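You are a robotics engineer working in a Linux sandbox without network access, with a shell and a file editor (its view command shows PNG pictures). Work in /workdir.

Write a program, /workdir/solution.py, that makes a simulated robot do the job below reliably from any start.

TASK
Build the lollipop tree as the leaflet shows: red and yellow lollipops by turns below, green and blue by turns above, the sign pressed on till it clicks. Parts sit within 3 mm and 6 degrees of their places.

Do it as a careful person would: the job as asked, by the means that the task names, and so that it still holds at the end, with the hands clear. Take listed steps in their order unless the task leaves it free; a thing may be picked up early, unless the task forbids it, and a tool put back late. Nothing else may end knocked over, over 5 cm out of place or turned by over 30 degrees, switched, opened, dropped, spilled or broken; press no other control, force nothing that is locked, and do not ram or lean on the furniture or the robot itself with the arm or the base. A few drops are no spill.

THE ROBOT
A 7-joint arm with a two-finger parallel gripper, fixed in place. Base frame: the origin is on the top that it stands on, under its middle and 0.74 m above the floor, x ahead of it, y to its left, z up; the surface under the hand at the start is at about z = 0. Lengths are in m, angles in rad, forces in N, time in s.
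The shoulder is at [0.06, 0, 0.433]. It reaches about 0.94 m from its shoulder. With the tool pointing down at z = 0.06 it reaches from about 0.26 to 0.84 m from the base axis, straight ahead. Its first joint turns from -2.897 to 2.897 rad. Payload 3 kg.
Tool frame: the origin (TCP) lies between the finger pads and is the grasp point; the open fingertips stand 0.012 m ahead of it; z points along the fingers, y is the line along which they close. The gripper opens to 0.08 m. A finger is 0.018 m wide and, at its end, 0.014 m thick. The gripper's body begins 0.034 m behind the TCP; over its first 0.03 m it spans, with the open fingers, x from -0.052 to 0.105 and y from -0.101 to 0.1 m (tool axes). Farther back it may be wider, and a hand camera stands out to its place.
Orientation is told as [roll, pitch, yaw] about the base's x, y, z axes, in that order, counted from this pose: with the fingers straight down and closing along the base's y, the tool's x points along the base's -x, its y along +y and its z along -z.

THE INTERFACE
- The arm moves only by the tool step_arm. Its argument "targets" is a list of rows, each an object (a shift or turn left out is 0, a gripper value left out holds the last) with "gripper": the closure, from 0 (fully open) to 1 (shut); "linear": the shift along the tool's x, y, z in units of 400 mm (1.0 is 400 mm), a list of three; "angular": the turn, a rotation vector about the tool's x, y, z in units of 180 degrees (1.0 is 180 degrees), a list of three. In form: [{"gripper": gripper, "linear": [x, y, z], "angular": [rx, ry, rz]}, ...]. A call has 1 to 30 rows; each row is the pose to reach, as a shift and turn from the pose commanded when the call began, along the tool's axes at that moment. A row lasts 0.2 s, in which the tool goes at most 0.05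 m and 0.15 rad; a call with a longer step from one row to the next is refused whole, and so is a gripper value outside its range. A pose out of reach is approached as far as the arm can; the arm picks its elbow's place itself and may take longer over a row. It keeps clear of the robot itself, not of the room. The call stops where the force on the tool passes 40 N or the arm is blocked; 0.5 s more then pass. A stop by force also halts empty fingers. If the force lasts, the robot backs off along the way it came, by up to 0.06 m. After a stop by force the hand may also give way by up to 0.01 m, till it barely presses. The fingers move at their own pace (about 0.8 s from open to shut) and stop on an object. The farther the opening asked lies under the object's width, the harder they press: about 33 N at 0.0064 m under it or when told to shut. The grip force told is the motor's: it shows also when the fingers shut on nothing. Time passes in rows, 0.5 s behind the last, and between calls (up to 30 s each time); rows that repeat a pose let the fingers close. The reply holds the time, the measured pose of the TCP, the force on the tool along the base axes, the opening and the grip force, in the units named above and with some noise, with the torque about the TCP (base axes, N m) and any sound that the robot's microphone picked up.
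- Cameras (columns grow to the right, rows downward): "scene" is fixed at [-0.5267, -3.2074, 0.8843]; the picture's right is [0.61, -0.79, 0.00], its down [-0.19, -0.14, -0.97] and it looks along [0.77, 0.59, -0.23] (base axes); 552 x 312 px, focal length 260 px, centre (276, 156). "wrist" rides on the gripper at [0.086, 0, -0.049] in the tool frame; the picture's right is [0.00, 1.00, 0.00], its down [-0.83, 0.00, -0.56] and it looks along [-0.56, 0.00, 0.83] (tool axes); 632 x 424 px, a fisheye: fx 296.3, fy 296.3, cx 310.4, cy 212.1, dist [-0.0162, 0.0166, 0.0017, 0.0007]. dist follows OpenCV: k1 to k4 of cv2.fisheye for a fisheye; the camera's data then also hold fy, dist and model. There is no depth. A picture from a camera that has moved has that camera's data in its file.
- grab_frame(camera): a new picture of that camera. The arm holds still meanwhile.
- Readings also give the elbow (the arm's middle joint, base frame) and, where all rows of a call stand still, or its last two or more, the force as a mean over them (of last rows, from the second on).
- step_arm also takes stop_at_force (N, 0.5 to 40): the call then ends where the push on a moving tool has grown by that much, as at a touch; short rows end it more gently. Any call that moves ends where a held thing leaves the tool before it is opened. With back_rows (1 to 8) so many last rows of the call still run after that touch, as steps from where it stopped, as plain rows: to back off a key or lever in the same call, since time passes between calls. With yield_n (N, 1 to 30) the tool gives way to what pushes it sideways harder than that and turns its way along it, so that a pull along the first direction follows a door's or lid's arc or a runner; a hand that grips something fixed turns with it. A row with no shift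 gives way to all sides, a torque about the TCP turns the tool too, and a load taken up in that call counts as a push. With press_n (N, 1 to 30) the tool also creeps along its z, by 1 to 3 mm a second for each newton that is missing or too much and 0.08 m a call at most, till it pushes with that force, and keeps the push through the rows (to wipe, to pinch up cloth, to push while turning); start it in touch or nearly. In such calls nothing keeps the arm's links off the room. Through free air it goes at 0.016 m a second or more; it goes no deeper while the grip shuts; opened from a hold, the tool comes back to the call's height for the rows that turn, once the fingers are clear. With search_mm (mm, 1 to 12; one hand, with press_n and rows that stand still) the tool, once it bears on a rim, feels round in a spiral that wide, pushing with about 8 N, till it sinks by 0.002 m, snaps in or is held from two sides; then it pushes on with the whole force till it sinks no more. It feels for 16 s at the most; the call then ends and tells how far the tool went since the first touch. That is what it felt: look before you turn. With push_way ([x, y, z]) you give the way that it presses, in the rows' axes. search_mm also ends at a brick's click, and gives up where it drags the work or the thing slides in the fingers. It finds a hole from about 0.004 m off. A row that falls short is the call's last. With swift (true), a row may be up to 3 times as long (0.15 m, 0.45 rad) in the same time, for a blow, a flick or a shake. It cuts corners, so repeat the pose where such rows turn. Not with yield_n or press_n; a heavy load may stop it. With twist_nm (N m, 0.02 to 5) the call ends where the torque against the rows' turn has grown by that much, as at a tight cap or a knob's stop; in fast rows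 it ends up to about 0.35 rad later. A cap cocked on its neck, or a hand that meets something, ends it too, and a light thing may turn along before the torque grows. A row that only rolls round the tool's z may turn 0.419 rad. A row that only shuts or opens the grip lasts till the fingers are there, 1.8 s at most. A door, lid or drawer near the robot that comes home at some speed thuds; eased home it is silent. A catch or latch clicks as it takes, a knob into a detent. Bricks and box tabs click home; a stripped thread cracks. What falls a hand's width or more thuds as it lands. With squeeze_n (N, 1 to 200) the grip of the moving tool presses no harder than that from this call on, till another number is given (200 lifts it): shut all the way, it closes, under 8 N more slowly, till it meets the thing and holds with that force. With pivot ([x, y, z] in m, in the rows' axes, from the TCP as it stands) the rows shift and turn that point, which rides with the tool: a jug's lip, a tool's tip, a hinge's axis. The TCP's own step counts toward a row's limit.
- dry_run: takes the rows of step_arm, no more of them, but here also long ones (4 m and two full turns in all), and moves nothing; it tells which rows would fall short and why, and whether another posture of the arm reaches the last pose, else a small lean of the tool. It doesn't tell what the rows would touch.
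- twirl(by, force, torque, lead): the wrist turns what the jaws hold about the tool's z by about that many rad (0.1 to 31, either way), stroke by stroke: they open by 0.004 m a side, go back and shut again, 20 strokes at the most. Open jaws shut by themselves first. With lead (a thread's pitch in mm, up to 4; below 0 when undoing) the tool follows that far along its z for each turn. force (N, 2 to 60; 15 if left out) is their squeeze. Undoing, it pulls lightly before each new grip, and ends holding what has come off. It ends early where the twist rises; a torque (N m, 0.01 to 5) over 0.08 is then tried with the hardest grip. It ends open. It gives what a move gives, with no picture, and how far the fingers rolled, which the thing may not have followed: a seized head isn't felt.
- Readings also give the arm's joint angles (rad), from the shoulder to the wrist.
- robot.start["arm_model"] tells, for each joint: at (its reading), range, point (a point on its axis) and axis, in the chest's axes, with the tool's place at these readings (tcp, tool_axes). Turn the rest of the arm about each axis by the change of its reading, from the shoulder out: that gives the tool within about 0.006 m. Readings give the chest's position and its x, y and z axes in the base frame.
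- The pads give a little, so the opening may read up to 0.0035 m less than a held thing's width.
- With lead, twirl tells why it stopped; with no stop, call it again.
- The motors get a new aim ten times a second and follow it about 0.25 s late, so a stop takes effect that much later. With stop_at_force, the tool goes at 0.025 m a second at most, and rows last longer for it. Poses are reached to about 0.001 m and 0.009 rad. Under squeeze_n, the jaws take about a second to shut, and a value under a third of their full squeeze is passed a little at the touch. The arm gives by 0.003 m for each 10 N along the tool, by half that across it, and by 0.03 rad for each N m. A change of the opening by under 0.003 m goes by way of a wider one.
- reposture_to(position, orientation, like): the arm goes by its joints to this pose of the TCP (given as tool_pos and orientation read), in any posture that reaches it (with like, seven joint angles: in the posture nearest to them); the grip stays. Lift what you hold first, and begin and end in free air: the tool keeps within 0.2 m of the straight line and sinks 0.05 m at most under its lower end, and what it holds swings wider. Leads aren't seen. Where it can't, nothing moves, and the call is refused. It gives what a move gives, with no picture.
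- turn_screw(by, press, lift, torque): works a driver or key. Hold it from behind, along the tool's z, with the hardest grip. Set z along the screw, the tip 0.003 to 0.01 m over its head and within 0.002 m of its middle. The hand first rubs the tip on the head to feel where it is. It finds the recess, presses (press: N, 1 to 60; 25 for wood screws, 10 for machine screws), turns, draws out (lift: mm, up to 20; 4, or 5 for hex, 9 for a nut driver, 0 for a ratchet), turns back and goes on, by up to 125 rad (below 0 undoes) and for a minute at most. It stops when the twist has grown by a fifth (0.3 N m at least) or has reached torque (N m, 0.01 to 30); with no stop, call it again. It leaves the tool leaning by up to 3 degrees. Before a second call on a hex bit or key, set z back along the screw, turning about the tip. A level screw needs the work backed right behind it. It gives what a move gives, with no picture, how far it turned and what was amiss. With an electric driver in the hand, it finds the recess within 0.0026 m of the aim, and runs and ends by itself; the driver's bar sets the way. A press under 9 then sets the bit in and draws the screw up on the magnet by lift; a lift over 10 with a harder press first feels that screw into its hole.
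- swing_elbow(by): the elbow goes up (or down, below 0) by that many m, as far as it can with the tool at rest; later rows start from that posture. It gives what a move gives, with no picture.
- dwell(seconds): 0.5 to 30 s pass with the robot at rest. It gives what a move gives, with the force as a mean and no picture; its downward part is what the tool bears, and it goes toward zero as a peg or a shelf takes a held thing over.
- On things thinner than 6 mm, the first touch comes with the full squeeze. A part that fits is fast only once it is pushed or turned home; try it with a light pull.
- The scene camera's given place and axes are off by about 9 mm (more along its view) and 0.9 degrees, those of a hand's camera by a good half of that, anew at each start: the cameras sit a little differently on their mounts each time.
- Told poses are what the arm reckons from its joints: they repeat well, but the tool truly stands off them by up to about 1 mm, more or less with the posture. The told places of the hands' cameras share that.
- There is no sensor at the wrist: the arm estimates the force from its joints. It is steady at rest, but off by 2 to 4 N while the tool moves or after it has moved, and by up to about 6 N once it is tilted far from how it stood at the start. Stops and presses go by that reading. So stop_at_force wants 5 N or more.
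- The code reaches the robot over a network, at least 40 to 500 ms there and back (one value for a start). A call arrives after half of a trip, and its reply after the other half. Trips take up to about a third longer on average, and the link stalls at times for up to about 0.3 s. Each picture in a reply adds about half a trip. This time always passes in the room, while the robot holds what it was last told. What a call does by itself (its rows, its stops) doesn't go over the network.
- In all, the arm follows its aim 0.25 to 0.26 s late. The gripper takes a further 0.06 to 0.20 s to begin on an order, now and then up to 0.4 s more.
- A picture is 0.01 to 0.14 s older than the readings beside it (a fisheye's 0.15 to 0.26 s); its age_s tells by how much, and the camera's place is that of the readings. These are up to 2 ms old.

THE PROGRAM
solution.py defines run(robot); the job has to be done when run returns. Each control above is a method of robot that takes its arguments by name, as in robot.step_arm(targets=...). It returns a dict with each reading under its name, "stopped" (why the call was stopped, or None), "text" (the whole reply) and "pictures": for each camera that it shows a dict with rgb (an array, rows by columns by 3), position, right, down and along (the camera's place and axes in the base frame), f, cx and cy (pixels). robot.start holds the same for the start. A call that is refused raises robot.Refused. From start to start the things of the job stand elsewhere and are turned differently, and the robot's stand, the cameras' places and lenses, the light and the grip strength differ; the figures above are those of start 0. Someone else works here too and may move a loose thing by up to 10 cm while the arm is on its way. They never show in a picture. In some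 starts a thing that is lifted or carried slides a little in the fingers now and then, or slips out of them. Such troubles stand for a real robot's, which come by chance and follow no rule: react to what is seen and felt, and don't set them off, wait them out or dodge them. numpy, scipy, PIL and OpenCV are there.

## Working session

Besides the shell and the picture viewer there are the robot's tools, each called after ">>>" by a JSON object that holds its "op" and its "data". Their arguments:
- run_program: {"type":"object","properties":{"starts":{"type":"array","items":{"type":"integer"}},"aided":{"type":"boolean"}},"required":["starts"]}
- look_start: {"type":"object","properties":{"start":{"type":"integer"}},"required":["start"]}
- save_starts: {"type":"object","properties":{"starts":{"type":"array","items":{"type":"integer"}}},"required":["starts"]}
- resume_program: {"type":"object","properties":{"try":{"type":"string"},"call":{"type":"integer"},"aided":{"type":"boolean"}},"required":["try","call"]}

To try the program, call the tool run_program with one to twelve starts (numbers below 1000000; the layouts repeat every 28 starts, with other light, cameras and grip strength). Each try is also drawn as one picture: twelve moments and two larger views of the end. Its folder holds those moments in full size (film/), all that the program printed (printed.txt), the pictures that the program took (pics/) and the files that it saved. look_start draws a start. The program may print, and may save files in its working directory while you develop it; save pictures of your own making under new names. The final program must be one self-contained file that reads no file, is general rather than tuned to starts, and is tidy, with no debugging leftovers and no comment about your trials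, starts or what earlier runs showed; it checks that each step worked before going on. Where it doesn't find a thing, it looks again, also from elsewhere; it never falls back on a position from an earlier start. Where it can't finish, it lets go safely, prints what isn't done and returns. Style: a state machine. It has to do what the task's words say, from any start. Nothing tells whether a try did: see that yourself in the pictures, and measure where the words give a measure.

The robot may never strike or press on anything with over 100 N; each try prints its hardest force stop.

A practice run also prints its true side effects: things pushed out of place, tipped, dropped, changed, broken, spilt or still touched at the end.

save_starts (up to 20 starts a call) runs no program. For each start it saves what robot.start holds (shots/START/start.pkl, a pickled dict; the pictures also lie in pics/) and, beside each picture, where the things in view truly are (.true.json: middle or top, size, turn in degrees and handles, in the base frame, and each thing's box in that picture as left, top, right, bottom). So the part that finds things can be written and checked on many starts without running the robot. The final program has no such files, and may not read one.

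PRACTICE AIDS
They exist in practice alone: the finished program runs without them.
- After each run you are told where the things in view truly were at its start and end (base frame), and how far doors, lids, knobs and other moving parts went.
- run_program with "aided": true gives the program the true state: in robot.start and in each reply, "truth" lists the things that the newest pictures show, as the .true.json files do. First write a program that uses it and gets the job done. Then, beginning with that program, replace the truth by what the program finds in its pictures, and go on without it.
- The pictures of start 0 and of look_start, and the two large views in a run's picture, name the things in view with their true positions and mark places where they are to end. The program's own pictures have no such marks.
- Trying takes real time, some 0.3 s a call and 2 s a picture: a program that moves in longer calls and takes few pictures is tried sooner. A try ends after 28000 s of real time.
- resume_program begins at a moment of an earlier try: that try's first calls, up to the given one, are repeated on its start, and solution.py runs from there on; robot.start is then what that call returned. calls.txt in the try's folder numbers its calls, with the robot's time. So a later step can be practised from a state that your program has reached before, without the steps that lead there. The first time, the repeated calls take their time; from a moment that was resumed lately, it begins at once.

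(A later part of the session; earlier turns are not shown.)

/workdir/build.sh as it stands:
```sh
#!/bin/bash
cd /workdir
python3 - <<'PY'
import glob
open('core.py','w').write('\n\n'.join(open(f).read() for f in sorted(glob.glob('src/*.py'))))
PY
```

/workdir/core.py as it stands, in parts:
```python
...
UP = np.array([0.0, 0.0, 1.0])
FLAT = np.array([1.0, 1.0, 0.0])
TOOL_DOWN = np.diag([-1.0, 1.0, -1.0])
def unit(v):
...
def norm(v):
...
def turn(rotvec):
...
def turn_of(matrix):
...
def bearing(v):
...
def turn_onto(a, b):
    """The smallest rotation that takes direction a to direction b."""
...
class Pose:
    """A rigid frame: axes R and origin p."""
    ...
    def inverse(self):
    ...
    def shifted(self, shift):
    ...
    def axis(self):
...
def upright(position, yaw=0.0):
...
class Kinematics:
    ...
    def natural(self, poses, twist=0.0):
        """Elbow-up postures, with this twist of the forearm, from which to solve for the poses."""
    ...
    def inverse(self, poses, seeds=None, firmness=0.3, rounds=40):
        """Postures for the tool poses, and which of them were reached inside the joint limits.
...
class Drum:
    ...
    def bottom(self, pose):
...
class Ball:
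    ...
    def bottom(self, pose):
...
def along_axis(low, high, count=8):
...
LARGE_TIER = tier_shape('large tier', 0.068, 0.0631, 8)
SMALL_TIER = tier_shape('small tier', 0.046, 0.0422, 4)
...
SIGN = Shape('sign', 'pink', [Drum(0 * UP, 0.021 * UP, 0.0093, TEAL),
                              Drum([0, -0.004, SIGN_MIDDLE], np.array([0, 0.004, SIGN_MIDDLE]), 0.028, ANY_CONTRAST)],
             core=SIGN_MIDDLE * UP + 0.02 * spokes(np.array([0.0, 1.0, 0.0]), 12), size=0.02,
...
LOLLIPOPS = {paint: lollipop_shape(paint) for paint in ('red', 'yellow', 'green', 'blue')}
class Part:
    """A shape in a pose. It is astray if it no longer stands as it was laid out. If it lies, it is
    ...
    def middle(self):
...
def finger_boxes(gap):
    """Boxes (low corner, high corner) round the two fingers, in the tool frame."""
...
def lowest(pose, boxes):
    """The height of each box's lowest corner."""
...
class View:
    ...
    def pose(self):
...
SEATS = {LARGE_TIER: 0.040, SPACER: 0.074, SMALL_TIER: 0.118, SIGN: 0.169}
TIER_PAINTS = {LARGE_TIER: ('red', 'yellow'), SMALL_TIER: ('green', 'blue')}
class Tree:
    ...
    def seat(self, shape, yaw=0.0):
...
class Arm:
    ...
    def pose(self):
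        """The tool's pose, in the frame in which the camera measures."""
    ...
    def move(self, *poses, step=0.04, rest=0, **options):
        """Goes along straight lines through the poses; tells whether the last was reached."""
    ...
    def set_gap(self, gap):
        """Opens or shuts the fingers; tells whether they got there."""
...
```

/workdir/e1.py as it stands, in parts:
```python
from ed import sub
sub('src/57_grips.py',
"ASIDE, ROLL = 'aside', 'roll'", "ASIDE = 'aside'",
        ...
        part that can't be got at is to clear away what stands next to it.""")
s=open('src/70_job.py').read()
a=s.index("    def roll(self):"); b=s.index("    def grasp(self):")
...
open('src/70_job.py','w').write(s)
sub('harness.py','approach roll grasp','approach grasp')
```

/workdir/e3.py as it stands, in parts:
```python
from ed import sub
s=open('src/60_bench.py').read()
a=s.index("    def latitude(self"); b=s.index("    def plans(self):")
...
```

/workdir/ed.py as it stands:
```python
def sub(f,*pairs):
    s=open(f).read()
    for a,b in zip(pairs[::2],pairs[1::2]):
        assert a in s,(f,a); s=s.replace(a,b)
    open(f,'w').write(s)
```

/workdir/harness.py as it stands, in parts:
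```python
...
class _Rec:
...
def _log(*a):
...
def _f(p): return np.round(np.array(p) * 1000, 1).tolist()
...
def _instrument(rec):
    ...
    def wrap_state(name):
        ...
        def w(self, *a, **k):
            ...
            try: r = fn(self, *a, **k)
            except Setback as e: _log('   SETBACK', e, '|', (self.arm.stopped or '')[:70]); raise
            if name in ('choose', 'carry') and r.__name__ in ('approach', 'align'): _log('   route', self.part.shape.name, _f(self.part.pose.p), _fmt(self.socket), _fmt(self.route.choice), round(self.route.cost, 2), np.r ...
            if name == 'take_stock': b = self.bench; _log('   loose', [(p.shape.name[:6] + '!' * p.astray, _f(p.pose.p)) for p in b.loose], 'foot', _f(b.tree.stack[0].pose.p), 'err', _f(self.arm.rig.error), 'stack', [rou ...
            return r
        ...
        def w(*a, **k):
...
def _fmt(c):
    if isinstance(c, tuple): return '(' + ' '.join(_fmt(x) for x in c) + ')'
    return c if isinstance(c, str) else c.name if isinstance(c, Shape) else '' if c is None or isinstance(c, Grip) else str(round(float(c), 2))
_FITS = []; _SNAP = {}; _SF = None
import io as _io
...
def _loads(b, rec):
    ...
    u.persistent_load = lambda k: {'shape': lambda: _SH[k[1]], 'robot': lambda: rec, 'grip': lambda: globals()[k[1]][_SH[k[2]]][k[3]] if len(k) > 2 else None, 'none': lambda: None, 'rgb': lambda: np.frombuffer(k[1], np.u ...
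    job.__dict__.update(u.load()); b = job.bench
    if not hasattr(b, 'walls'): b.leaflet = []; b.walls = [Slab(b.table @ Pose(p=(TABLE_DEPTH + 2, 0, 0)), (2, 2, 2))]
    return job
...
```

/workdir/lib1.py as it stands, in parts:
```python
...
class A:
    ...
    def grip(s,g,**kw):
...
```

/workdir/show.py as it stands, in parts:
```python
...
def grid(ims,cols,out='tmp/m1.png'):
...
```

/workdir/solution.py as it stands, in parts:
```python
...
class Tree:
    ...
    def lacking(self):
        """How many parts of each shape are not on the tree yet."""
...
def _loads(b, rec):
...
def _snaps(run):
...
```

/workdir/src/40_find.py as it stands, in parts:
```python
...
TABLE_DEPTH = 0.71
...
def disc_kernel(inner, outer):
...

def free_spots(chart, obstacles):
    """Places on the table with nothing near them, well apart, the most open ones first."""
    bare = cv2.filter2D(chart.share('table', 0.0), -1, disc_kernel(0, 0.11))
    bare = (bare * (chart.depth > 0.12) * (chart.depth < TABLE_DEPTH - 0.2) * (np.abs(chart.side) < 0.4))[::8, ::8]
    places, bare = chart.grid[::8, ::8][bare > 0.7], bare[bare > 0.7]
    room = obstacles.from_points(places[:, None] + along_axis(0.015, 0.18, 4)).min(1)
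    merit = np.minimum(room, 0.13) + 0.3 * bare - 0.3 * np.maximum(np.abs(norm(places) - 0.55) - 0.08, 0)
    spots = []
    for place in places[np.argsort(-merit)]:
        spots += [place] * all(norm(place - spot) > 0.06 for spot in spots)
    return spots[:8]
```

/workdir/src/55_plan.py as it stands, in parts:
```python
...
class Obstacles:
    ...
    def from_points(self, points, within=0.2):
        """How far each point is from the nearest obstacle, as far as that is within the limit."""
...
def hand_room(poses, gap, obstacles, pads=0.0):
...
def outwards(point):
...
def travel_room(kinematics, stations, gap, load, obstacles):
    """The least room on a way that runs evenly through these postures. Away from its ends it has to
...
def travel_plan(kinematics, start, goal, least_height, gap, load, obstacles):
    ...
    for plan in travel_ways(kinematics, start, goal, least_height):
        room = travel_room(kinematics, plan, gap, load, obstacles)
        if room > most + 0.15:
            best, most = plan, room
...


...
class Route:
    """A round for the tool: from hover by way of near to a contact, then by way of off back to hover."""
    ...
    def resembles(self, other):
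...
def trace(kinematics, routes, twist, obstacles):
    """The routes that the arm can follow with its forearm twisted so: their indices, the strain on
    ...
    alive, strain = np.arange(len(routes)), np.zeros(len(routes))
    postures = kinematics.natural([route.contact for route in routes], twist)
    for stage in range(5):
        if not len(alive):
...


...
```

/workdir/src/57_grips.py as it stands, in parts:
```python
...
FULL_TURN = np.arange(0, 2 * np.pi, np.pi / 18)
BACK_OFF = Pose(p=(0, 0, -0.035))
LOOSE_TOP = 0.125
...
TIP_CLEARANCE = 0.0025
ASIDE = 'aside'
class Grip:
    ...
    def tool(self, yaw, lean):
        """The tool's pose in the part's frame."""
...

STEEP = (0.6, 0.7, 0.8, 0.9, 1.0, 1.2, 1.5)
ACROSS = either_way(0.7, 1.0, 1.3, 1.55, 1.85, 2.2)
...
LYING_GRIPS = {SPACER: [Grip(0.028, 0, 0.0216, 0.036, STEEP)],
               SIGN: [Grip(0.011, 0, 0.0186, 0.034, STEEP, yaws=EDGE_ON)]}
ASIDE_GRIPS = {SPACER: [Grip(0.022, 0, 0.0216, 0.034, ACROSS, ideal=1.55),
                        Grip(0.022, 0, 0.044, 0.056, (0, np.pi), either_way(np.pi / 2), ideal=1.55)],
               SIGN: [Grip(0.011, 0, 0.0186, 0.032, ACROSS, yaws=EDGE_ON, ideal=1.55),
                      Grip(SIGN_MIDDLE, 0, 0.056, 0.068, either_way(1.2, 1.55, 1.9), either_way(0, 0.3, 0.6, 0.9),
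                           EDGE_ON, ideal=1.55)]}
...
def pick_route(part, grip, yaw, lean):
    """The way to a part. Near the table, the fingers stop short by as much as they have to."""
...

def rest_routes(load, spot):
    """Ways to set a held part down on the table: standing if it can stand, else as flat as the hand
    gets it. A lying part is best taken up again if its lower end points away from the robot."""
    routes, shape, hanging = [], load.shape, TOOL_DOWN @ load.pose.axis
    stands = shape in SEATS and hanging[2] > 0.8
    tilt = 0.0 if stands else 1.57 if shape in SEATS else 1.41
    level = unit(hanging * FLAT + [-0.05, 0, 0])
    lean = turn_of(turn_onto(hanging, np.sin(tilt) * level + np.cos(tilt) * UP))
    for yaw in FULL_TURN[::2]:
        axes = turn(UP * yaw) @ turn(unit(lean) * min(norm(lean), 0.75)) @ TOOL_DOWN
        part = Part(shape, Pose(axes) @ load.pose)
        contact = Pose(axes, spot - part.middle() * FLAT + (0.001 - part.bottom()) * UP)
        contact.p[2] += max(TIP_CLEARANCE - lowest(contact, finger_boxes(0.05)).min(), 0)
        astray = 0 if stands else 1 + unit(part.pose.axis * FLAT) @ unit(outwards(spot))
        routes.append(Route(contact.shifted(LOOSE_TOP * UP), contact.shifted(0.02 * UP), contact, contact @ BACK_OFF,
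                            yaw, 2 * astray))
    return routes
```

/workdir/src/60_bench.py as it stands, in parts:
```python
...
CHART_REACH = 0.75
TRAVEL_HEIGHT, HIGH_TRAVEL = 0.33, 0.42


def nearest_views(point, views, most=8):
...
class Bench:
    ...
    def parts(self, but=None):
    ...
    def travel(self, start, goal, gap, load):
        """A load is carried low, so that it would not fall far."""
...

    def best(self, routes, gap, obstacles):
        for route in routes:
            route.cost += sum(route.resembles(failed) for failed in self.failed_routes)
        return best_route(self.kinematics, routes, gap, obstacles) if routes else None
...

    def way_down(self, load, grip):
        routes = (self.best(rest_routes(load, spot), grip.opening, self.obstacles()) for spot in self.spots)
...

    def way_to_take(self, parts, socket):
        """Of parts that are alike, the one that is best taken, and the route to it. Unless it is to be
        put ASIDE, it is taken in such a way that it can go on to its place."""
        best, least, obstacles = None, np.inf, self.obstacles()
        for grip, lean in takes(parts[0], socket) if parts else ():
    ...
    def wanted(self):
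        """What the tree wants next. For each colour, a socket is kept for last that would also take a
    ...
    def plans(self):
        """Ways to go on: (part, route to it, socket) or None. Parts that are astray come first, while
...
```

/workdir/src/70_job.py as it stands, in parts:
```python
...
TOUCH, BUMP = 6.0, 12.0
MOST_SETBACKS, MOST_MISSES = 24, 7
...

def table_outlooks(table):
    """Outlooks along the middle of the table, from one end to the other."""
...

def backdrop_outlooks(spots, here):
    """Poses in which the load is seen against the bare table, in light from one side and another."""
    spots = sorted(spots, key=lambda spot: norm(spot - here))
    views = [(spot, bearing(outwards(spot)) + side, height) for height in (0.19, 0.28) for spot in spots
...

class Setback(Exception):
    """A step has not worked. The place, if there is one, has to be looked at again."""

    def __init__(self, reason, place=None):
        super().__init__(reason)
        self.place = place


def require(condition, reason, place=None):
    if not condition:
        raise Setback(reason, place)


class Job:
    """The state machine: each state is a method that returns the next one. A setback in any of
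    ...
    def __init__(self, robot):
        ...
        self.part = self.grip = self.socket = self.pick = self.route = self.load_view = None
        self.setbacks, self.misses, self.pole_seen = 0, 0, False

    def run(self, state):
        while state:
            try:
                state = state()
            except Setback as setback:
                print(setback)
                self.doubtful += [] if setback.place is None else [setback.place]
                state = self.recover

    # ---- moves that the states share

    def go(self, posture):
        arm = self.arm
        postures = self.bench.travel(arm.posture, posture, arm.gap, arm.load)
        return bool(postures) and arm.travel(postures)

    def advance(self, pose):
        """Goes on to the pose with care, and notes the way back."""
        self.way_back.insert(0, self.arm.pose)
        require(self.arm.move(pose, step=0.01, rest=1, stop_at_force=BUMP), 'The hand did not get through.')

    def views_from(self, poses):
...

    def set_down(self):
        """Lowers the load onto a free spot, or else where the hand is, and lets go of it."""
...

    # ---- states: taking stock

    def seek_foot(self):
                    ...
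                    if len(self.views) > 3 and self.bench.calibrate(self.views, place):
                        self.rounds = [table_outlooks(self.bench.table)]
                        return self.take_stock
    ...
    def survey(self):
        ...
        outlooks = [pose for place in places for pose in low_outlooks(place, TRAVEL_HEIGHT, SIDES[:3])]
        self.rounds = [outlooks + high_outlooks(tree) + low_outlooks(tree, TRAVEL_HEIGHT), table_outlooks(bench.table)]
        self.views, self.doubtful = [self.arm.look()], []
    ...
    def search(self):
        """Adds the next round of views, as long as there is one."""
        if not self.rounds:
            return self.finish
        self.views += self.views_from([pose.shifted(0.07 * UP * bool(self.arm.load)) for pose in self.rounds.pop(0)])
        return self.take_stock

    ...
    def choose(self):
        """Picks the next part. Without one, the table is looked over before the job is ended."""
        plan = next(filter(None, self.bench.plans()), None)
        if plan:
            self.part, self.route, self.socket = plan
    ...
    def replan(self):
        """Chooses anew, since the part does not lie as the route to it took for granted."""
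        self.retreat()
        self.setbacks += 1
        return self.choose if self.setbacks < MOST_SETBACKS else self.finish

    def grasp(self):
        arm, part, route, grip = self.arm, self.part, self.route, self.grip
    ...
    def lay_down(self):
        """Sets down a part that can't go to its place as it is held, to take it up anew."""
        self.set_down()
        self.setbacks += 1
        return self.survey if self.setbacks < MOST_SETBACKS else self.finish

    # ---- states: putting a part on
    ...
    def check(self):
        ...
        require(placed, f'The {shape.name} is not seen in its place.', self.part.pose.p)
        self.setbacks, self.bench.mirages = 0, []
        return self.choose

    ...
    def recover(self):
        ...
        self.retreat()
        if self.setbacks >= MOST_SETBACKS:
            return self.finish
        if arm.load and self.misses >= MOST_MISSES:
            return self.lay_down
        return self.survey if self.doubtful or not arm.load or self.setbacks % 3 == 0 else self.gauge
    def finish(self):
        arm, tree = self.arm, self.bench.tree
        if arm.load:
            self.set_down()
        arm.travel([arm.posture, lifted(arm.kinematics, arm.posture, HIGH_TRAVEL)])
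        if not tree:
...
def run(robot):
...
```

View /workdir/tmp/m1.png

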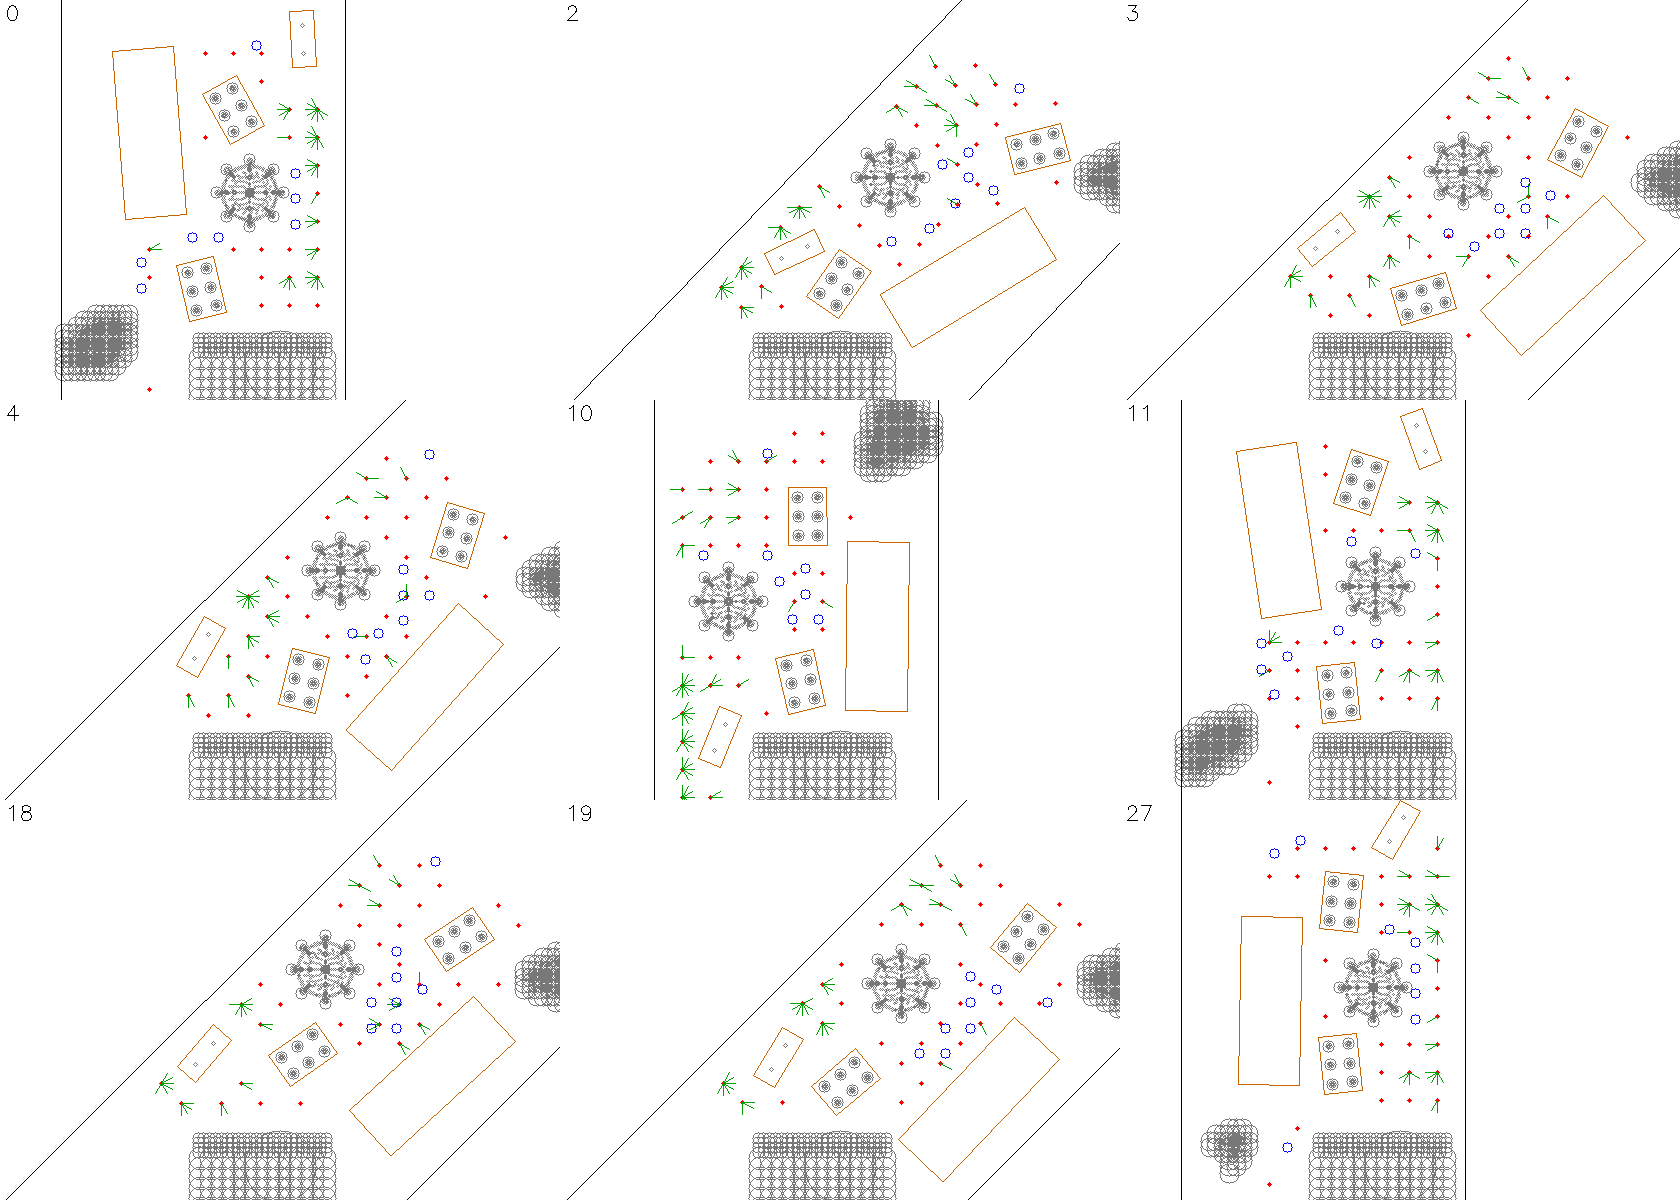

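```bash
cd /workdir; sed -n 1,56p src/40_find.py; sed -n 71,115p src/40_find.py; sed -n 49,78p src/26_kit.py; grep -n "def tool_axes" -A6 src/10_geometry.py;  grep -n "def upright" -A4 src/10_geometry.py; cat t_stock.py
```

```text
# ---------------------------------------------------------------- finding things

CELL = 0.004
HEAD_IN_BLOCK = 0.089
TABLE_DEPTH = 0.71
FALLEN_HEIGHTS = (0.006, 0.016, 0.03, 0.046, 0.064, 0.085, 0.108, 0.135, 0.165)
FALLEN_TILTS = np.arange(0.02, 2.6, 0.07)


def disc_kernel(inner, outer):
    steps = np.arange(-np.ceil(outer / CELL), np.ceil(outer / CELL) + 1) * CELL
    radius = np.hypot(*np.meshgrid(steps, steps))
    kernel = ((radius >= inner) & (radius <= outer)).astype(np.float32)
    return kernel / kernel.sum()


def paint_share(paint, points, views, sightings=None):
    """For each point, the share of the views that see the paint there."""
    sightings = sightings or [view.sight(points) for view in views]
    seen = sum(view.sample(view.mask(paint), pixels) * shown for view, (pixels, shown) in zip(views, sightings))
    count = sum(shown.astype(np.float32) for _, shown in sightings)
    return seen / np.maximum(count, min(len(views), 2))


class Chart:
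    """A plan of the area about a centre, onto which the views are laid at a chosen height."""

    def __init__(self, views, centre, reach, table=None):
        self.views, self.layers = views, {}
        self.grid = np.mgrid[-reach:reach:CELL, -reach:reach:CELL, 0:1][..., 0].transpose(1, 2, 0) + centre * FLAT
        self.on_table = True
        if table:
            self.depth, self.side = np.moveaxis(table.inverse()(self.grid)[..., :2], -1, 0)
            self.on_table = ((cv2.filter2D(self.share('table', 0.0), -1, disc_kernel(0, 0.12)) > 0.12)
                             & (self.depth > -0.01) & (self.depth < TABLE_DEPTH))

    def share(self, paint, z):
        if z not in self.layers:
            self.layers[z] = [view.sight(self.grid + z * UP) for view in self.views]
        return paint_share(paint, self.grid, self.views, self.layers[z])

    def patch(self, paint, z, radius):
        """For each cell, how clearly a round patch of the paint lies about it at this height."""
        share = self.share(paint, z)
        return np.maximum(cv2.filter2D(share, -1, disc_kernel(0, 0.9 * radius))
                          - cv2.filter2D(share, -1, disc_kernel(radius + 0.006, radius + 0.018)), 0)

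    def peaks(self, score, apart, least, most):
        peak = (score >= ndimage.maximum_filter(score, 2 * int(apart / CELL) + 1)) & (score > least) & self.on_table
        return self.grid[peak][np.argsort(-score[peak])[:most]]

    def at(self, layer, points):
        cells = np.rint((points[..., :2] - self.grid[0, 0, :2]) / CELL).astype(int)
        return np.pad(layer, 1)[tuple(np.moveaxis(np.clip(cells + 1, 0, np.add(layer.shape, 1)), -1, 0))]


def fallen_places(shape, chart):
    """Places where the middle of the part may be, if it has come down anyhow."""
    scores = np.array([chart.patch(shape.paint, z, shape.size) for z in FALLEN_HEIGHTS])
    scores *= scores >= ndimage.maximum_filter(scores, (3, 9, 9))
    return np.vstack([chart.peaks(score, 0.02, 0.15, 5) + z * UP for score, z in zip(scores, FALLEN_HEIGHTS)])


def streak_share(paint, points, ways, radius, views):
    """Like paint_share, less what is seen at that radius on both sides of the lines along the ways."""
    seen = count = 0
    for view in views:
        (pixels, shown), beside = view.sight(points), radius * unit(np.cross(points - view.pose.p, ways))
        on, left, right = (view.sample(view.mask(paint), spots)
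                           for spots in (pixels, view.project(points - beside), view.project(points + beside)))
        seen, count = seen + (on - (left + right) / 2) * shown, count + shown
    return np.maximum(seen, 0) / np.maximum(count, min(len(views), 2))


def fallen_poses(shape, middle, tilts, views):
    """The poses about this middle, with one of these tilts, that best agree with the part's marks."""
    centred = Pose(p=-shape.core.mean(0))
    if not shape.marks:
        return [upright(middle, yaw) @ centred for yaw in shape.spins()]
    axes = Rotation.from_euler('xz', list(itertools.product(tilts, np.arange(96) * np.pi / 48))).as_matrix()
    ways, scores = axes[:, :, 2], 1.0
    for paint, points, radius in shape.marks:
        points = middle + centred(points)[:, 2:, None] * ways
        scores *= (0.2 + streak_share(paint, points, ways, radius, views).mean(0)) * (points[..., 2].min(0) > -0.003)
    tops = ndimage.maximum_filter(scores.reshape(len(tilts), -1), 7, mode=('nearest', 'wrap')).ravel()
    return [Pose(axes[k], middle) @ centred for k in np.argsort(-scores * (scores >= tops))[:3]]


def fallen_part(shape, place, views, others):
    """The part as it has come down about this place, and its likeness. Most likely it lies flat."""
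    def fitted(kind, middle, tilts, spread):
        return best_fit(kind, fallen_poses(kind, middle, tilts, views), views, others, spread, within=1.5)

    head, score = fitted(shape.head, place, FALLEN_TILTS, ANYHOW)
    if score < 0.3:
        return Part(shape, head.pose), score
    propped = (head, score) if shape.head is shape else fitted(shape, head.middle(), FALLEN_TILTS, ANYHOW)
    flat = fitted(shape, head.middle() * FLAT + shape.rest[0] * UP, shape.rest[1:], LYING)
    return flat if flat[1] > propped[1] - 0.1 else propped


def holder_shape(name, half, places, peg=0.0):
    """A slab with places for parts to stand, and pegs there if it has any."""
    top, places = 2 * half[2] * UP, np.array([(x, y, 0) for x, y in places])
    pegs = [Drum(place + top, place + top + peg * UP, 0.005, None) for place in places if peg]
    return Shape(name, None, [Slab(Pose(p=top / 2), half)] + pegs, core=places)


def sheet_points(across, up):
    """Points of the leaflet's face about the middle of its lower edge; across runs -1..1, up 0..1."""
    across, up = np.meshgrid(across, up)
    return np.stack([0.2105 * across, 0.151 * up, 0.0045 + 0.2615 * up], -1).reshape(-1, 3)


FOOT = Shape('foot', 'teal', [Drum(0.008 * UP, 0.0136 * UP, 0.0723, TEAL_TINT), Drum(0.015 * UP, 0.04 * UP, 0.013, None),
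                              Drum(0.04 * UP, POLE_TOP * UP, 0.005, None)], core=ring(0.055, 0.017), size=0.07)
POLE_END = Shape('pole end', None, [Drum(0 * UP, 0.022 * UP, 0.005, ANY_CONTRAST)], core=along_axis(0, 0.022))
LARGE_TIER = tier_shape('large tier', 0.068, 0.0631, 8)
SMALL_TIER = tier_shape('small tier', 0.046, 0.0422, 4)
SPACER = Shape('spacer', 'teal', [Drum(0 * UP, 0.044 * UP, 0.0109, TEAL)], [Hole(0.044 * UP, UP, 0.0058)],
               along_axis(0.006, 0.038), 0.011, [('teal', along_axis(0.002, 0.042), 0.015)], (0.011, np.pi / 2))
SIGN = Shape('sign', 'pink', [Drum(0 * UP, 0.021 * UP, 0.0093, TEAL),
                              Drum([0, -0.004, SIGN_MIDDLE], np.array([0, 0.004, SIGN_MIDDLE]), 0.028, ANY_CONTRAST)],
             core=SIGN_MIDDLE * UP + 0.02 * spokes(np.array([0.0, 1.0, 0.0]), 12), size=0.02,
             marks=[('teal', along_axis(0.003, 0.018), 0.014)], rest=(0.0067, 1.667), period=np.pi)
BLOCK = holder_shape('block', (0.072, 0.048, 0.015), itertools.product((-0.048, 0, 0.048), (-0.024, 0.024)))
BOARD = holder_shape('peg board', (0.07, 0.03, BOARD_TOP / 2), ((-0.035, 0), (0.035, 0)), peg=0.014)
SHEET = Pose(turn([-np.pi / 6, 0, 0]), sheet_points(0, 0.5)[0]) @ Pose(p=(0, 0.001, 0))
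LEAFLET = Shape('leaflet', 'white', [Slab(SHEET, (0.2105, 0.001, 0.151), PALER)], core=sheet_points(0, 0.5))
LOLLIPOPS = {paint: lollipop_shape(paint) for paint in ('red', 'yellow', 'green', 'blue')}

86:def tool_axes(yaw, pitch=0.0, roll=0.0):
87-    """Tool axes with the camera facing the heading yaw; pitch swings the fingers that way."""
88-    return turn(UP * yaw) @ turn([roll, 0, 0]) @ turn([0, -pitch, 0]) @ TOOL_DOWN
82:def upright(position, yaw=0.0):
83-    return Pose(turn(UP * yaw), position)
84-
85-
86-def tool_axes(yaw, pitch=0.0, roll=0.0):
from rec import *
import types,time,core
def stock(vs,start):
    arm=Arm(types.SimpleNamespace(start=start)); b=Bench(arm.kinematics); rig=vs[0].rig; rig.error=np.zeros(6); rig.gains=None
    t=time.time()
    guess=standing_places(FOOT,Chart(vs,np.array([0.4,0,0]),0.8))[0]
    ok=b.calibrate(vs,guess); t1=time.time()-t
    st=b.standing; log=[]
    def standing(shape,chart):
        r=st(shape,chart); log.append(shape.name[:3]+':'+' '.join(f'{s:.2f}' for s,_ in r)); return r
    b.standing=standing
    fl=b.fallen
    def fallen(shape,chart,k):
        r=fl(shape,chart,k); log.append('FALLEN:'+' '.join(f'{s:.2f}' for s,_ in r)); return r
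    b.fallen=fallen
    ok2=b.take_stock(vs,None,False)
    print(ok,ok2,f'{likeness(b.tree.stack[0],vs,within=2.0):.2f}',len(b.loose),len(b.leaflet),len(b.carton),len(b.spots),f'{t1:.0f}s {time.time()-t:.0f}s',*log)
    return b
if __name__=='__main__':
  for a in sys.argv[1:]:
    if a.startswith('r'):
        R=Run(a[1:]); s=int(R.dir.split('start')[1])%28; looks=R.looks()[1:9]; vs=[R.view(n) for n in looks]
        for v in vs: v.rig=vs[0].rig
        st=R.calls[0][2]
    else:
        s=int(a); vs=load_views(f'data/s{s}/v*.pkl'); st=pickle.load(open(f'data/s{s}/start.pkl','rb'))
    print(s,end=' '); b=stock(vs,st)
    pickle.dump(dict(start=dict(st),foot=b.tree.stack[0].pose,loose=[(p.shape.name,p.pose) for p in b.loose],leaflet=[p.pose for p in b.leaflet],carton=b.carton,spots=b.spots,walls=b.walls,table=b.table),open(f'worlds/{s}.pk','wb'))
```

```bash
cd /workdir; cat > e4.py <<'E'
from ed import sub
def between(f,a,b,new):
    s=open(f).read(); i=s.index(a); j=s.index(b,i) if b else len(s); open(f,'w').write(s[:i]+new+s[j:])
between('src/57_grips.py','def rest_routes(load, spot):',None,'''def rest_routes(load, spot):
    """Ways to set a held part down on the table, turned ever further round: standing if it can stand,
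    else as flat as the hand gets it. A route's choice is the part as it then comes to rest."""
    routes, shape, hanging = [], load.shape, TOOL_DOWN @ load.pose.axis
    stands = shape in TIER_PAINTS or shape in SEATS and hanging[2] > 0.8
    height, tilt = (shape.core.mean(0)[2], 0.0) if stands else shape.rest
    level = unit(hanging * FLAT + [-0.05, 0, 0])
    lean = turn_of(turn_onto(hanging, np.sin(tilt) * level + np.cos(tilt) * UP))
    for yaw in FULL_TURN[::2]:
        axes = turn(UP * yaw) @ turn(unit(lean) * min(norm(lean), 0.75)) @ TOOL_DOWN
        held = Part(shape, Pose(axes) @ load.pose)
        contact = Pose(axes, spot - held.middle() * FLAT + (0.001 - held.bottom()) * UP)
        contact.p[2] += max(TIP_CLEARANCE - lowest(contact, finger_boxes(0.05)).min(), 0)
        rest = upright(spot + height * UP, yaw + bearing(level) + np.pi / 2) @ Pose(turn([tilt, 0, 0]))
        routes.append(Route(contact.shifted(LOOSE_TOP * UP), contact.shifted(0.02 * UP), contact, contact @ BACK_OFF,
                            Part(shape, rest @ Pose(p=-shape.core.mean(0))), 0.0))
    return routes


def retake_route(rest):
    """The way to take up again what has been set down by this route."""
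    part = rest.choice
    return rest if part.stands() else pick_route(part, LYING_GRIPS[part.shape][0], -np.pi / 2, (0.9, 0.0))
''')
between('src/60_bench.py','    def way_down(self','    def way_to_take(','''    def lies_well(self, part, obstacles):
        """Whether the part lies in the open, and so that it can't roll off the table's edge."""
        (_, _, low), (girth, _, high) = part.shape.box[0]
        ends = part.pose(along_axis(low, high, 3))
        return (self.table.inverse()(ends[0])[0] > 0.11
                and obstacles.from_points(ends[:, None] + along_axis(0, 0.12, 4)).min() > girth + 0.01)

    def way_down(self, load, grip):
        """The way to set the load down where it is most easily taken up again, even if it turns a little."""
        routes, obstacles = [route for spot in self.spots for route in rest_routes(load, spot)], self.obstacles()
        retakes, ease = [retake_route(route) for route in routes], np.zeros(len(routes))
        roomy = np.flatnonzero(hand_room([way.contact.shifted(0.003 * UP) for way in retakes], 0.05, obstacles) > 0.7)
        for k, strain, _ in trace(self.kinematics, [retakes[k] for k in roomy], 0.0, obstacles):
            ease[roomy[k]] = 1 / (1 + strain)
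        ease *= ndimage.uniform_filter1d(ease.reshape(-1, len(FULL_TURN[::2])), 5, mode='wrap').ravel()
        for route, share in zip(routes, ease):
            route.cost = 6 * (1 - np.sqrt(abs(share)))
        routes = [route for route in routes if self.lies_well(route.choice, obstacles)]
        return self.best(sorted(routes, key=lambda route: route.cost)[:200], grip.opening, obstacles)

''')
sub('src/60_bench.py',
"route.cost += sum(route.resembles(failed) for failed in self.failed_routes)","route.cost += sum(route.resembles(failed) for failed in self.failed_routes) ** 4",
"best, least, obstacles = None, np.inf, self.obstacles()","best, least, obstacles = None, MOST_COST, self.obstacles()",
"TRAVEL_HEIGHT, HIGH_TRAVEL = 0.33, 0.42\n","TRAVEL_HEIGHT, HIGH_TRAVEL = 0.33, 0.42\nMOST_COST = 15\n",
"""    def best(self, routes, gap, obstacles):
""","""    def best(self, routes, gap, obstacles):
        \"\"\"Routes like one that has failed cost more; after two failures they are a last resort.\"\"\"
""")
sub('src/55_plan.py',
"""    postures = kinematics.natural([route.contact for route in routes], twist)
    for stage in range(5):""","""    postures = kinematics.natural([route.contact for route in routes], twist) if routes else []
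    for stage in range(5):""",
"""        room = travel_room(kinematics, plan, gap, load, obstacles)
""","""        room = travel_room(kinematics, plan, gap, load, obstacles) - 0.6 * bool(load) * (len(plan) - 4)
""")
between('src/40_find.py','def free_spots(',None,'''def free_spots(chart, obstacles):
    """Places on the table with nothing near them, well apart, those with most bare table about them first."""
    bare = cv2.filter2D(chart.share('table', 0.0), -1, disc_kernel(0, 0.11))
    bare = (bare * (chart.depth > 0.07) * (chart.depth < TABLE_DEPTH - 0.2) * (np.abs(chart.side) < 0.4))[::6, ::6]
    places, depth, bare = (layer[bare > 0.55] for layer in (chart.grid[::6, ::6], chart.depth[::6, ::6], bare))
    room = obstacles.from_points(places[:, None] + along_axis(0.015, 0.18, 4)).min(1)
    merit = np.minimum(room, 0.13) + 0.3 * (bare - (depth < 0.12) - np.maximum(np.abs(norm(places) - 0.55) - 0.08, 0))
    spots = []
    for k in np.argsort(-merit):
        apart = 0.06 if len(spots) < BACKDROPS else 0.04
        spots += [places[k]] * bool(room[k] > 0.04 and all(norm(places[k] - spot) > apart for spot in spots))
    return spots
''')
sub('src/40_find.py',"TABLE_DEPTH = 0.71\n","TABLE_DEPTH = 0.71\nBACKDROPS = 8\n")
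f='src/70_job.py'
sub(f,"spots = sorted(spots, key=lambda spot: norm(spot - here))","spots = sorted(spots[:BACKDROPS], key=lambda spot: norm(spot - here))")
between(f,'def table_outlooks(','def backdrop_outlooks','''def table_rounds(table):
    """Rounds of outlooks from one end of the table to the other: along its middle, its front and its back."""
    rows = [[table([depth, side, 0]) for side in (-0.45, -0.22, 0.22, 0.45)] for depth in (0.28, 0.12, 0.44)]
    return [[pose for place in row if norm(outwards(place)) > 0.25 for pose in high_outlooks(place, SIDES[:3])]
            for row in rows]


''')
between(f,'    def run(self, state):','    def advance(self','''    def run(self, state):
        while state != self.finish and self.setbacks < MOST_SETBACKS:
            try:
                state = state()
            except (Setback, ValueError, IndexError) as trouble:
                print(trouble)
                self.doubtful += getattr(trouble, 'places', [])
                self.setbacks, state = self.setbacks + 1, self.recover
        self.finish()

    # ---- moves that the states share

    def go(self, posture):
        """Travels to the posture. Where no way shows from a low place, the hand is first raised with care."""
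        arm = self.arm
        while not (postures := self.bench.travel(arm.posture, posture, arm.gap, arm.load)):
            if arm.pose.p[2] > 0.3 or not arm.move(arm.pose.shifted(0.06 * UP), step=0.01, stop_at_force=BUMP):
                return False
        return arm.travel(postures)

''')
between(f,'class Setback','class Job','''class Setback(Exception):
    """A step has not worked. The places that it names have to be looked at again."""

    def __init__(self, reason, *places):
        super().__init__(reason)
        self.places = list(places)


def require(condition, reason, *places):
    if not condition:
        raise Setback(reason, *places)


''')
between(f,'    def set_down(self):','    # ---- states: taking stock','''    def go_aside(self):
        """Takes the load to a free spot, or else to where it came from."""
        self.route = self.bench.way_down(self.arm.load, self.grip) or self.pick
        return self.go(self.route.posture) and self.holding()

    def let_go(self):
        """Lowers the load till it touches, and opens the fingers."""
        arm, top = self.arm, self.arm.pose
        height = Part(arm.load.shape, top @ arm.load.pose).bottom()
        arm.move(top.shifted((0.012 - height) * UP), step=0.01, stop_at_force=BUMP)
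        arm.move(arm.pose.shifted(-0.012 * UP * (not arm.stopped)), step=0.002, stop_at_force=TOUCH)
        arm.set_gap(self.grip.opening)
        arm.load = None
        self.doubtful.append(arm.pose.p)
        arm.move(arm.pose @ BACK_OFF, top, step=0.02)

''')
sub(f,"self.rounds = [table_outlooks(self.bench.table)]","self.rounds = table_rounds(self.bench.table)",
"low_outlooks(tree, TRAVEL_HEIGHT), table_outlooks(bench.table)]","low_outlooks(tree, TRAVEL_HEIGHT), *table_rounds(bench.table)]",
"""        \"\"\"Adds the next round of views, as long as there is one.\"\"\"
        if not self.rounds:
            return self.finish
""","""        \"\"\"Adds the next round of views. When none is left, all that has been given up gets a new chance.\"\"\"
        if not self.rounds:
            self.setbacks += MOST_SETBACKS // 3
            self.bench.failed_routes, self.bench.mirages = [], []
            raise Setback('What is needed next is not to be seen or not to be reached.')
""",
"""self.rounds.pop(0)])
        return self.take_stock""","""self.rounds.pop(0)])
        return self.take_stock if len(self.views) > 3 else self.search""",
"""        plan = next(filter(None, self.bench.plans()), None)
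""","""        built = len(self.bench.tree.parts())
        if built > self.built:
            self.built, self.setbacks, self.bench.mirages = built, 0, []
        plan = next(filter(None, self.bench.plans()), None)
""",
"self.setbacks, self.misses, self.pole_seen = 0, 0, False","self.built, self.setbacks, self.misses, self.pole_seen = 0, 0, 0, False",
"        return self.choose if self.setbacks < MOST_SETBACKS else self.finish\n","        return self.choose\n",
"""        self.set_down()
        self.setbacks += 1
        return self.survey if self.setbacks < MOST_SETBACKS else self.finish
""","""        require(self.go_aside(), 'The way to a free spot was cut short.')
        self.let_go()
        self.setbacks += 1
        return self.survey
""",
"        self.setbacks, self.bench.mirages = 0, []\n        return self.choose","        return self.choose",
"""        self.setbacks += 1
        self.bench.failed_routes.append(self.route)
""","""        self.bench.failed_routes += [self.route] * bool(self.route)
""",
"""        if self.setbacks >= MOST_SETBACKS:
            return self.finish
        if arm.load and self.misses >= MOST_MISSES:
""","""        if not self.bench.tree:
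            return self.seek_foot
        if arm.load and (self.misses >= MOST_MISSES or self.socket is ASIDE):
""",
"""        if arm.load:
            self.set_down()
""","""        self.retreat()
        if arm.load and self.holding():
            self.go_aside()
            self.let_go()
""")
sub('harness.py',"            except Setback as e: _log('   SETBACK', e, '|', (self.arm.stopped or '')[:70]); raise\n","            except Setback as e: _log('   SETBACK', e, '|', (self.arm.stopped or '')[:70]); raise\n            except Exception: _log('   SETBACK CRASH', _tb.format_exc()); raise\n",
"b = job.bench\n","b = job.bench; job.__dict__.setdefault('built', 0)\n",
"    if isinstance(c, tuple): return '(' + ' '.join(_fmt(x) for x in c) + ')'\n","    if isinstance(c, tuple): return '(' + ' '.join(_fmt(x) for x in c) + ')'\n    if isinstance(c, Part): return str(_f(c.middle())) + str(np.round(c.pose.axis, 2))\n",
"            if name == 'take_stock':","            if name == 'lay_down': _log('   laid', _fmt(self.route.choice), round(self.route.cost, 2), f'{_tm.time() - t:.1f}s')\n            if name == 'take_stock':")
E
python3 e4.py; ./build.sh; cat > t_down.py <<'E'
from t_plan import *
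for s in map(int,sys.argv[1:]):
    b,q=load(s); T=b.tree; out=[]
    for stage in ('spacer','sign','red'):
        if stage=='spacer': T.stack.append(Part(LARGE_TIER,T.seat(LARGE_TIER,0))); sh=SPACER
        if stage=='sign': T.stack+=[Part(x,T.seat(x,0)) for x in (SPACER,SMALL_TIER)]; sh=SIGN
        if stage=='red':
            T.stack.append(Part(SIGN,T.seat(SIGN,0))); sh=LOLLIPOPS['red']
            for i in range(7): T.filled[(LARGE_TIER,i)]='red'
        b.loose=[p for p in b.loose if p.shape not in [x.shape for x in T.stack]+[SPACER]*(sh is SPACER)+[SIGN]*(sh is SIGN)]
        O=b.obstacles(); b.spots=[sp for d in np.arange(.08,.5,.048) for y in np.arange(-.384,.4,.048) for sp in [b.table([d,y,0])] if O.from_points(sp+along_axis(.015,.18,4)).min()>.04]
        g=ASIDE_GRIPS[sh][0]; ld=Part(sh,g.tool(-np.pi/2,(1.3,0)).inverse()); t=time.time()
        r=b.way_down(ld,g); t1=time.time()-t
        if not r: out.append(f'{stage} NONE'); continue
        p=r.choice; p.astray=True; b.loose.append(p); act=Part(sh,r.contact@ld.pose)
        socket=None
        if stage=='red': T.filled={}; w=[e for e in b.wanted() if e[0] is sh][-1]; socket=w[1]; T.filled={(LARGE_TIER,i):'red' for i in range(8) if (LARGE_TIER,i)!=socket}
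        t=time.time(); plan=b.way_to_take([p],socket); b.loose.remove(p)
        out.append(f'{stage} n{len(b.spots)} {b.table.inverse()(p.middle())[:2].round(2)} c{r.cost:.1f} {t1:.0f}s err{norm(act.middle()-p.middle())*1000:.0f},{np.degrees(np.arccos(min(1,act.pose.axis@p.pose.axis))):.0f} -> '+(f'{plan[1].cost:.1f}{fmt(plan[1].choice[2])}' if plan else 'NOPLAN')+f' {time.time()-t:.0f}s')
    print(s,*out,sep=' | ',flush=True)
E
export OMP_NUM_THREADS=1; time (python3 t_down.py 0 2 4 10 27 > tmp/a.txt 2>&1 & python3 t_down.py 3 11 18 19 9 > tmp/b.txt 2>&1; wait); cat tmp/a.txt tmp/b.txt
```

```text
0 | spacer n53 [0.13 0.05] c2.2 3s err5,0 -> 0.9(0.8 0.0) 0s | sign n60 [ 0.08 -0.24] c6.7 2s err6,0 -> 0.9(1.2 0.0) 0s | red n55 [ 0.08 -0.19] c0.1 2s err1,0 -> 0.7(0.8 0.0) 1s
2 | spacer n56 [0.32 0.1 ] c0.7 3s err5,0 -> 0.8(0.9 0.0) 0s | sign n62 [0.13 0.19] c6.7 3s err6,0 -> 0.9(1.2 0.0) 0s | red n55 [0.22 0.19] c0.1 3s err1,0 -> 0.7(0.7 0.3) 1s
4 | spacer n70 [0.32 0.05] c2.2 3s err5,0 -> 0.8(0.9 0.0) 1s | sign n78 [0.13 0.19] c6.7 3s err6,0 -> NOPLAN 0s | red n71 [ 0.08 -0.24] c0.0 3s err1,0 -> 0.7(0.6 0.3) 2s
10 | spacer n63 [0.18 0.19] c1.8 3s err5,0 -> 0.9(0.8 0.0) 0s | sign n71 [ 0.08 -0.19] c6.7 2s err6,0 -> 0.9(0.9 0.0) 0s | red n66 [ 0.08 -0.24] c0.1 3s err1,0 -> 0.8(0.6 0.0) 1s
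27 | spacer n57 [0.13 0.19] c2.2 2s err5,0 -> 0.8(0.8 0.0) 0s | sign n65 [ 0.13 -0.24] c6.7 3s err6,0 -> 0.9(1.2 0.0) 0s | red n60 [ 0.13 -0.19] c0.0 3s err1,0 -> 0.8(0.8 -0.3) 2s
3 | spacer n72 [0.42 0.05] c1.4 4s err5,0 -> 0.9(0.8 0.0) 0s | sign n81 [0.13 0.19] c6.7 3s err6,0 -> NOPLAN 0s | red n74 [ 0.08 -0.24] c0.0 4s err1,0 -> 0.7(0.6 0.3) 3s
11 | spacer n47 [0.13 0.19] c2.1 2s err5,0 -> 0.8(0.8 0.0) 0s | sign n55 [ 0.13 -0.14] c6.7 2s err6,0 -> 0.9(1.2 0.0) 0s | red n52 [ 0.08 -0.19] c0.1 2s err1,0 -> 0.7(0.8 0.0) 2s
18 | spacer n65 [0.37 0.05] c1.5 3s err5,0 -> 0.8(0.8 0.0) 0s | sign n72 [0.13 0.19] c6.7 3s err6,0 -> 0.9(1.2 0.0) 0s | red n66 [ 0.08 -0.24] c0.0 3s err1,0 -> 0.7(0.6 0.3) 2s
19 | spacer n66 [0.13 0.1 ] c1.0 3s err5,0 -> 0.8(0.9 0.0) 0s | sign n73 [0.13 0.19] c6.7 2s err6,0 -> 0.9(1.2 0.0) 0s | red n66 [ 0.08 -0.19] c0.1 2s err1,0 -> 0.8(0.6 0.0) 1s
9 | spacer n62 [ 0.13 -0.  ] c1.7 3s err5,0 -> 0.9(0.8 0.0) 0s | sign n71 [ 0.13 -0.19] c6.7 3s err6,0 -> 0.9(0.9 0.0) 0s | red n67 [ 0.13 -0.19] c0.0 3s err1,0 -> 0.7(0.8 0.0) 1s
real	0m57.501s
user	1m43.849s
sys	0m6.329s
```

```bash
cd /workdir; python3 - <<'E'
from ed import sub
sub('src/57_grips.py',"""    part = rest.choice
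    return rest if part.stands() else pick_route(part, LYING_GRIPS[part.shape][0], -np.pi / 2, (0.9, 0.0))
""","""    part = rest.choice
    if part.stands():
        return rest
    return pick_route(part, LYING_GRIPS[part.shape][0], -np.pi / 2, (part.shape.rest[1] - 0.56, 0.0))
""","STEEP = (0.6, 0.7, 0.8, 0.9, 1.0, 1.2, 1.5)","STEEP = (0.6, 0.7, 0.8, 0.9, 1.0, 1.1, 1.25, 1.5)")
E
./build.sh; export OMP_NUM_THREADS=1; time (python3 t_down.py 0 2 4 10 27 > tmp/a.txt 2>&1 & python3 t_down.py 3 11 18 19 9 > tmp/b.txt 2>&1; wait); cat tmp/a.txt tmp/b.txt; grep -n "^\[8[0-9][0-9]\]" runs/026_start9/log.txt | cut -c1-80 | head -20
```

```text
0 | spacer n53 [0.13 0.05] c2.4 3s err5,0 -> 0.9(0.8 0.0) 0s | sign n60 [ 0.08 -0.19] c0.8 3s err6,0 -> 0.9(0.9 0.0) 0s | red n55 [ 0.08 -0.19] c0.1 2s err1,0 -> 0.7(0.8 0.0) 1s
2 | spacer n56 [0.22 0.14] c0.7 3s err5,0 -> 0.8(0.9 0.0) 1s | sign n62 [0.18 0.19] c0.7 4s err6,0 -> 0.9(1.1 0.0) 1s | red n55 [ 0.08 -0.19] c0.3 3s err1,0 -> 0.8(0.6 0.0) 2s
4 | spacer n70 [0.32 0.05] c1.1 4s err5,0 -> 0.9(0.8 0.0) 0s | sign n78 [ 0.08 -0.19] c0.7 4s err6,0 -> 0.9(0.9 0.0) 0s | red n71 [ 0.08 -0.24] c0.0 3s err1,0 -> 0.7(0.6 0.3) 3s
10 | spacer n63 [0.18 0.14] c0.7 3s err5,0 -> 0.8(1.0 0.0) 0s | sign n71 [0.18 0.19] c0.7 4s err6,0 -> 0.9(1.1 0.0) 0s | red n66 [ 0.08 -0.24] c0.1 3s err1,0 -> 0.8(0.6 0.0) 1s
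27 | spacer n57 [ 0.13 -0.1 ] c1.3 3s err5,0 -> 0.8(0.9 0.0) 0s | sign n65 [ 0.13 -0.19] c0.7 3s err6,0 -> 0.9(1.0 0.0) 0s | red n60 [ 0.13 -0.19] c0.0 3s err1,0 -> 0.9(0.8 -0.3) 2s
3 | spacer n72 [ 0.37 -0.1 ] c0.9 3s err5,0 -> 0.8(0.9 0.0) 0s | sign n81 [ 0.08 -0.19] c0.7 4s err6,0 -> 0.9(0.9 0.0) 0s | red n74 [ 0.08 -0.24] c0.0 4s err1,0 -> 0.7(0.6 0.3) 3s
11 | spacer n47 [0.13 0.19] c2.1 3s err5,0 -> 0.8(0.8 0.0) 0s | sign n55 [ 0.08 -0.19] c0.8 2s err6,0 -> 0.9(1.0 0.0) 0s | red n52 [ 0.08 -0.14] c0.1 2s err1,0 -> 0.7(0.7 0.0) 1s
18 | spacer n65 [0.18 0.14] c0.7 3s err5,0 -> 0.8(1.0 0.0) 1s | sign n72 [0.18 0.19] c0.7 3s err6,0 -> 0.9(1.1 0.0) 0s | red n66 [ 0.08 -0.24] c0.0 3s err1,0 -> 0.7(0.6 0.3) 3s
19 | spacer n66 [0.18 0.14] c0.7 3s err5,0 -> 0.8(1.0 0.0) 0s | sign n73 [0.18 0.19] c0.7 4s err6,0 -> 0.9(1.1 0.0) 0s | red n66 [ 0.08 -0.19] c0.0 3s err1,0 -> 0.8(0.6 0.0) 1s
9 | spacer n62 [ 0.13 -0.05] c1.7 3s err5,0 -> 0.9(0.8 0.0) 0s | sign n71 [ 0.18 -0.24] c0.7 3s err6,0 -> 0.9(1.1 0.0) 0s | red n67 [ 0.13 -0.19] c0.0 3s err1,0 -> 0.7(0.8 0.0) 1s
597:[825] t=1486 take_stock yellow lollipop
599:[825] t=1486 choose yellow lollipop
600:[825] t=1486 search yellow lollipop
604:[834] t=1526 take_stock yellow lollipop
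607:[834] t=1526 choose yellow lollipop
608:[834] t=1526 search yellow lollipop
609:[834] t=1526 finish yellow lollipop
real	1m3.886s
user	1m54.862s
sys	0m8.676s
```

```bash
cd /workdir; cat mk.sh; cat > exp_sv.py <<'E'


def experiment(job):
    job.setbacks = 0; job.bench.failed_routes = []; job.bench.mirages = []
    job.run(job.survey)
E
EXP=exp_sv.py ./mk.sh 026_start9 834 finish; python3 - <<'E'
import solution as S
n,name,b=[s for s in S._snaps('026_start9') if s[0]==834 and s[1]=='finish'][0]
j=S._loads(b,None); print(j.arm.load, j.arm.pose.p, len(j.bench.loose), j.bench.tree.lacking().values())
E
tail -3 runs/026_start9/calls.txt
```

```text
#!/bin/bash
# mk.sh [run call [state]] ; EXP=file adds an experiment(job)
cd /workdir; ./build.sh; cat core.py harness.py $EXP > solution.py
if [ -n "$1" ]; then echo "_RESUME = ('$1', $2${3:+, '$3'})" >> solution.py; fi
python3 -c "import solution"
None [0.7128463  0.087951   0.41070037] 7 dict_values([3, 1, 2, 2])
825 1525.5 s reposture_to
826 1526.3 s step_arm
827 1526.4 s grab_frame
```

```bash
cd /workdir; grep -c REFUSED runs/026_start9/log.txt; grep REFUSED runs/026_start9/log.txt | cut -c1-200 | head -3; tail -3 runs/026_start9/log.txt | cut -c1-200; tail -1 solution.py
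```

```text
7
   REFUSED reposture_to it found no way there; nothing moved
   REFUSED reposture_to it found no way there; nothing moved
   REFUSED reposture_to it found no way there; nothing moved
[834] t=1526 choose yellow lollipop
[834] t=1526 search yellow lollipop
[834] t=1526 finish yellow lollipop
_RESUME = ('026_start9', 834, 'finish')
```

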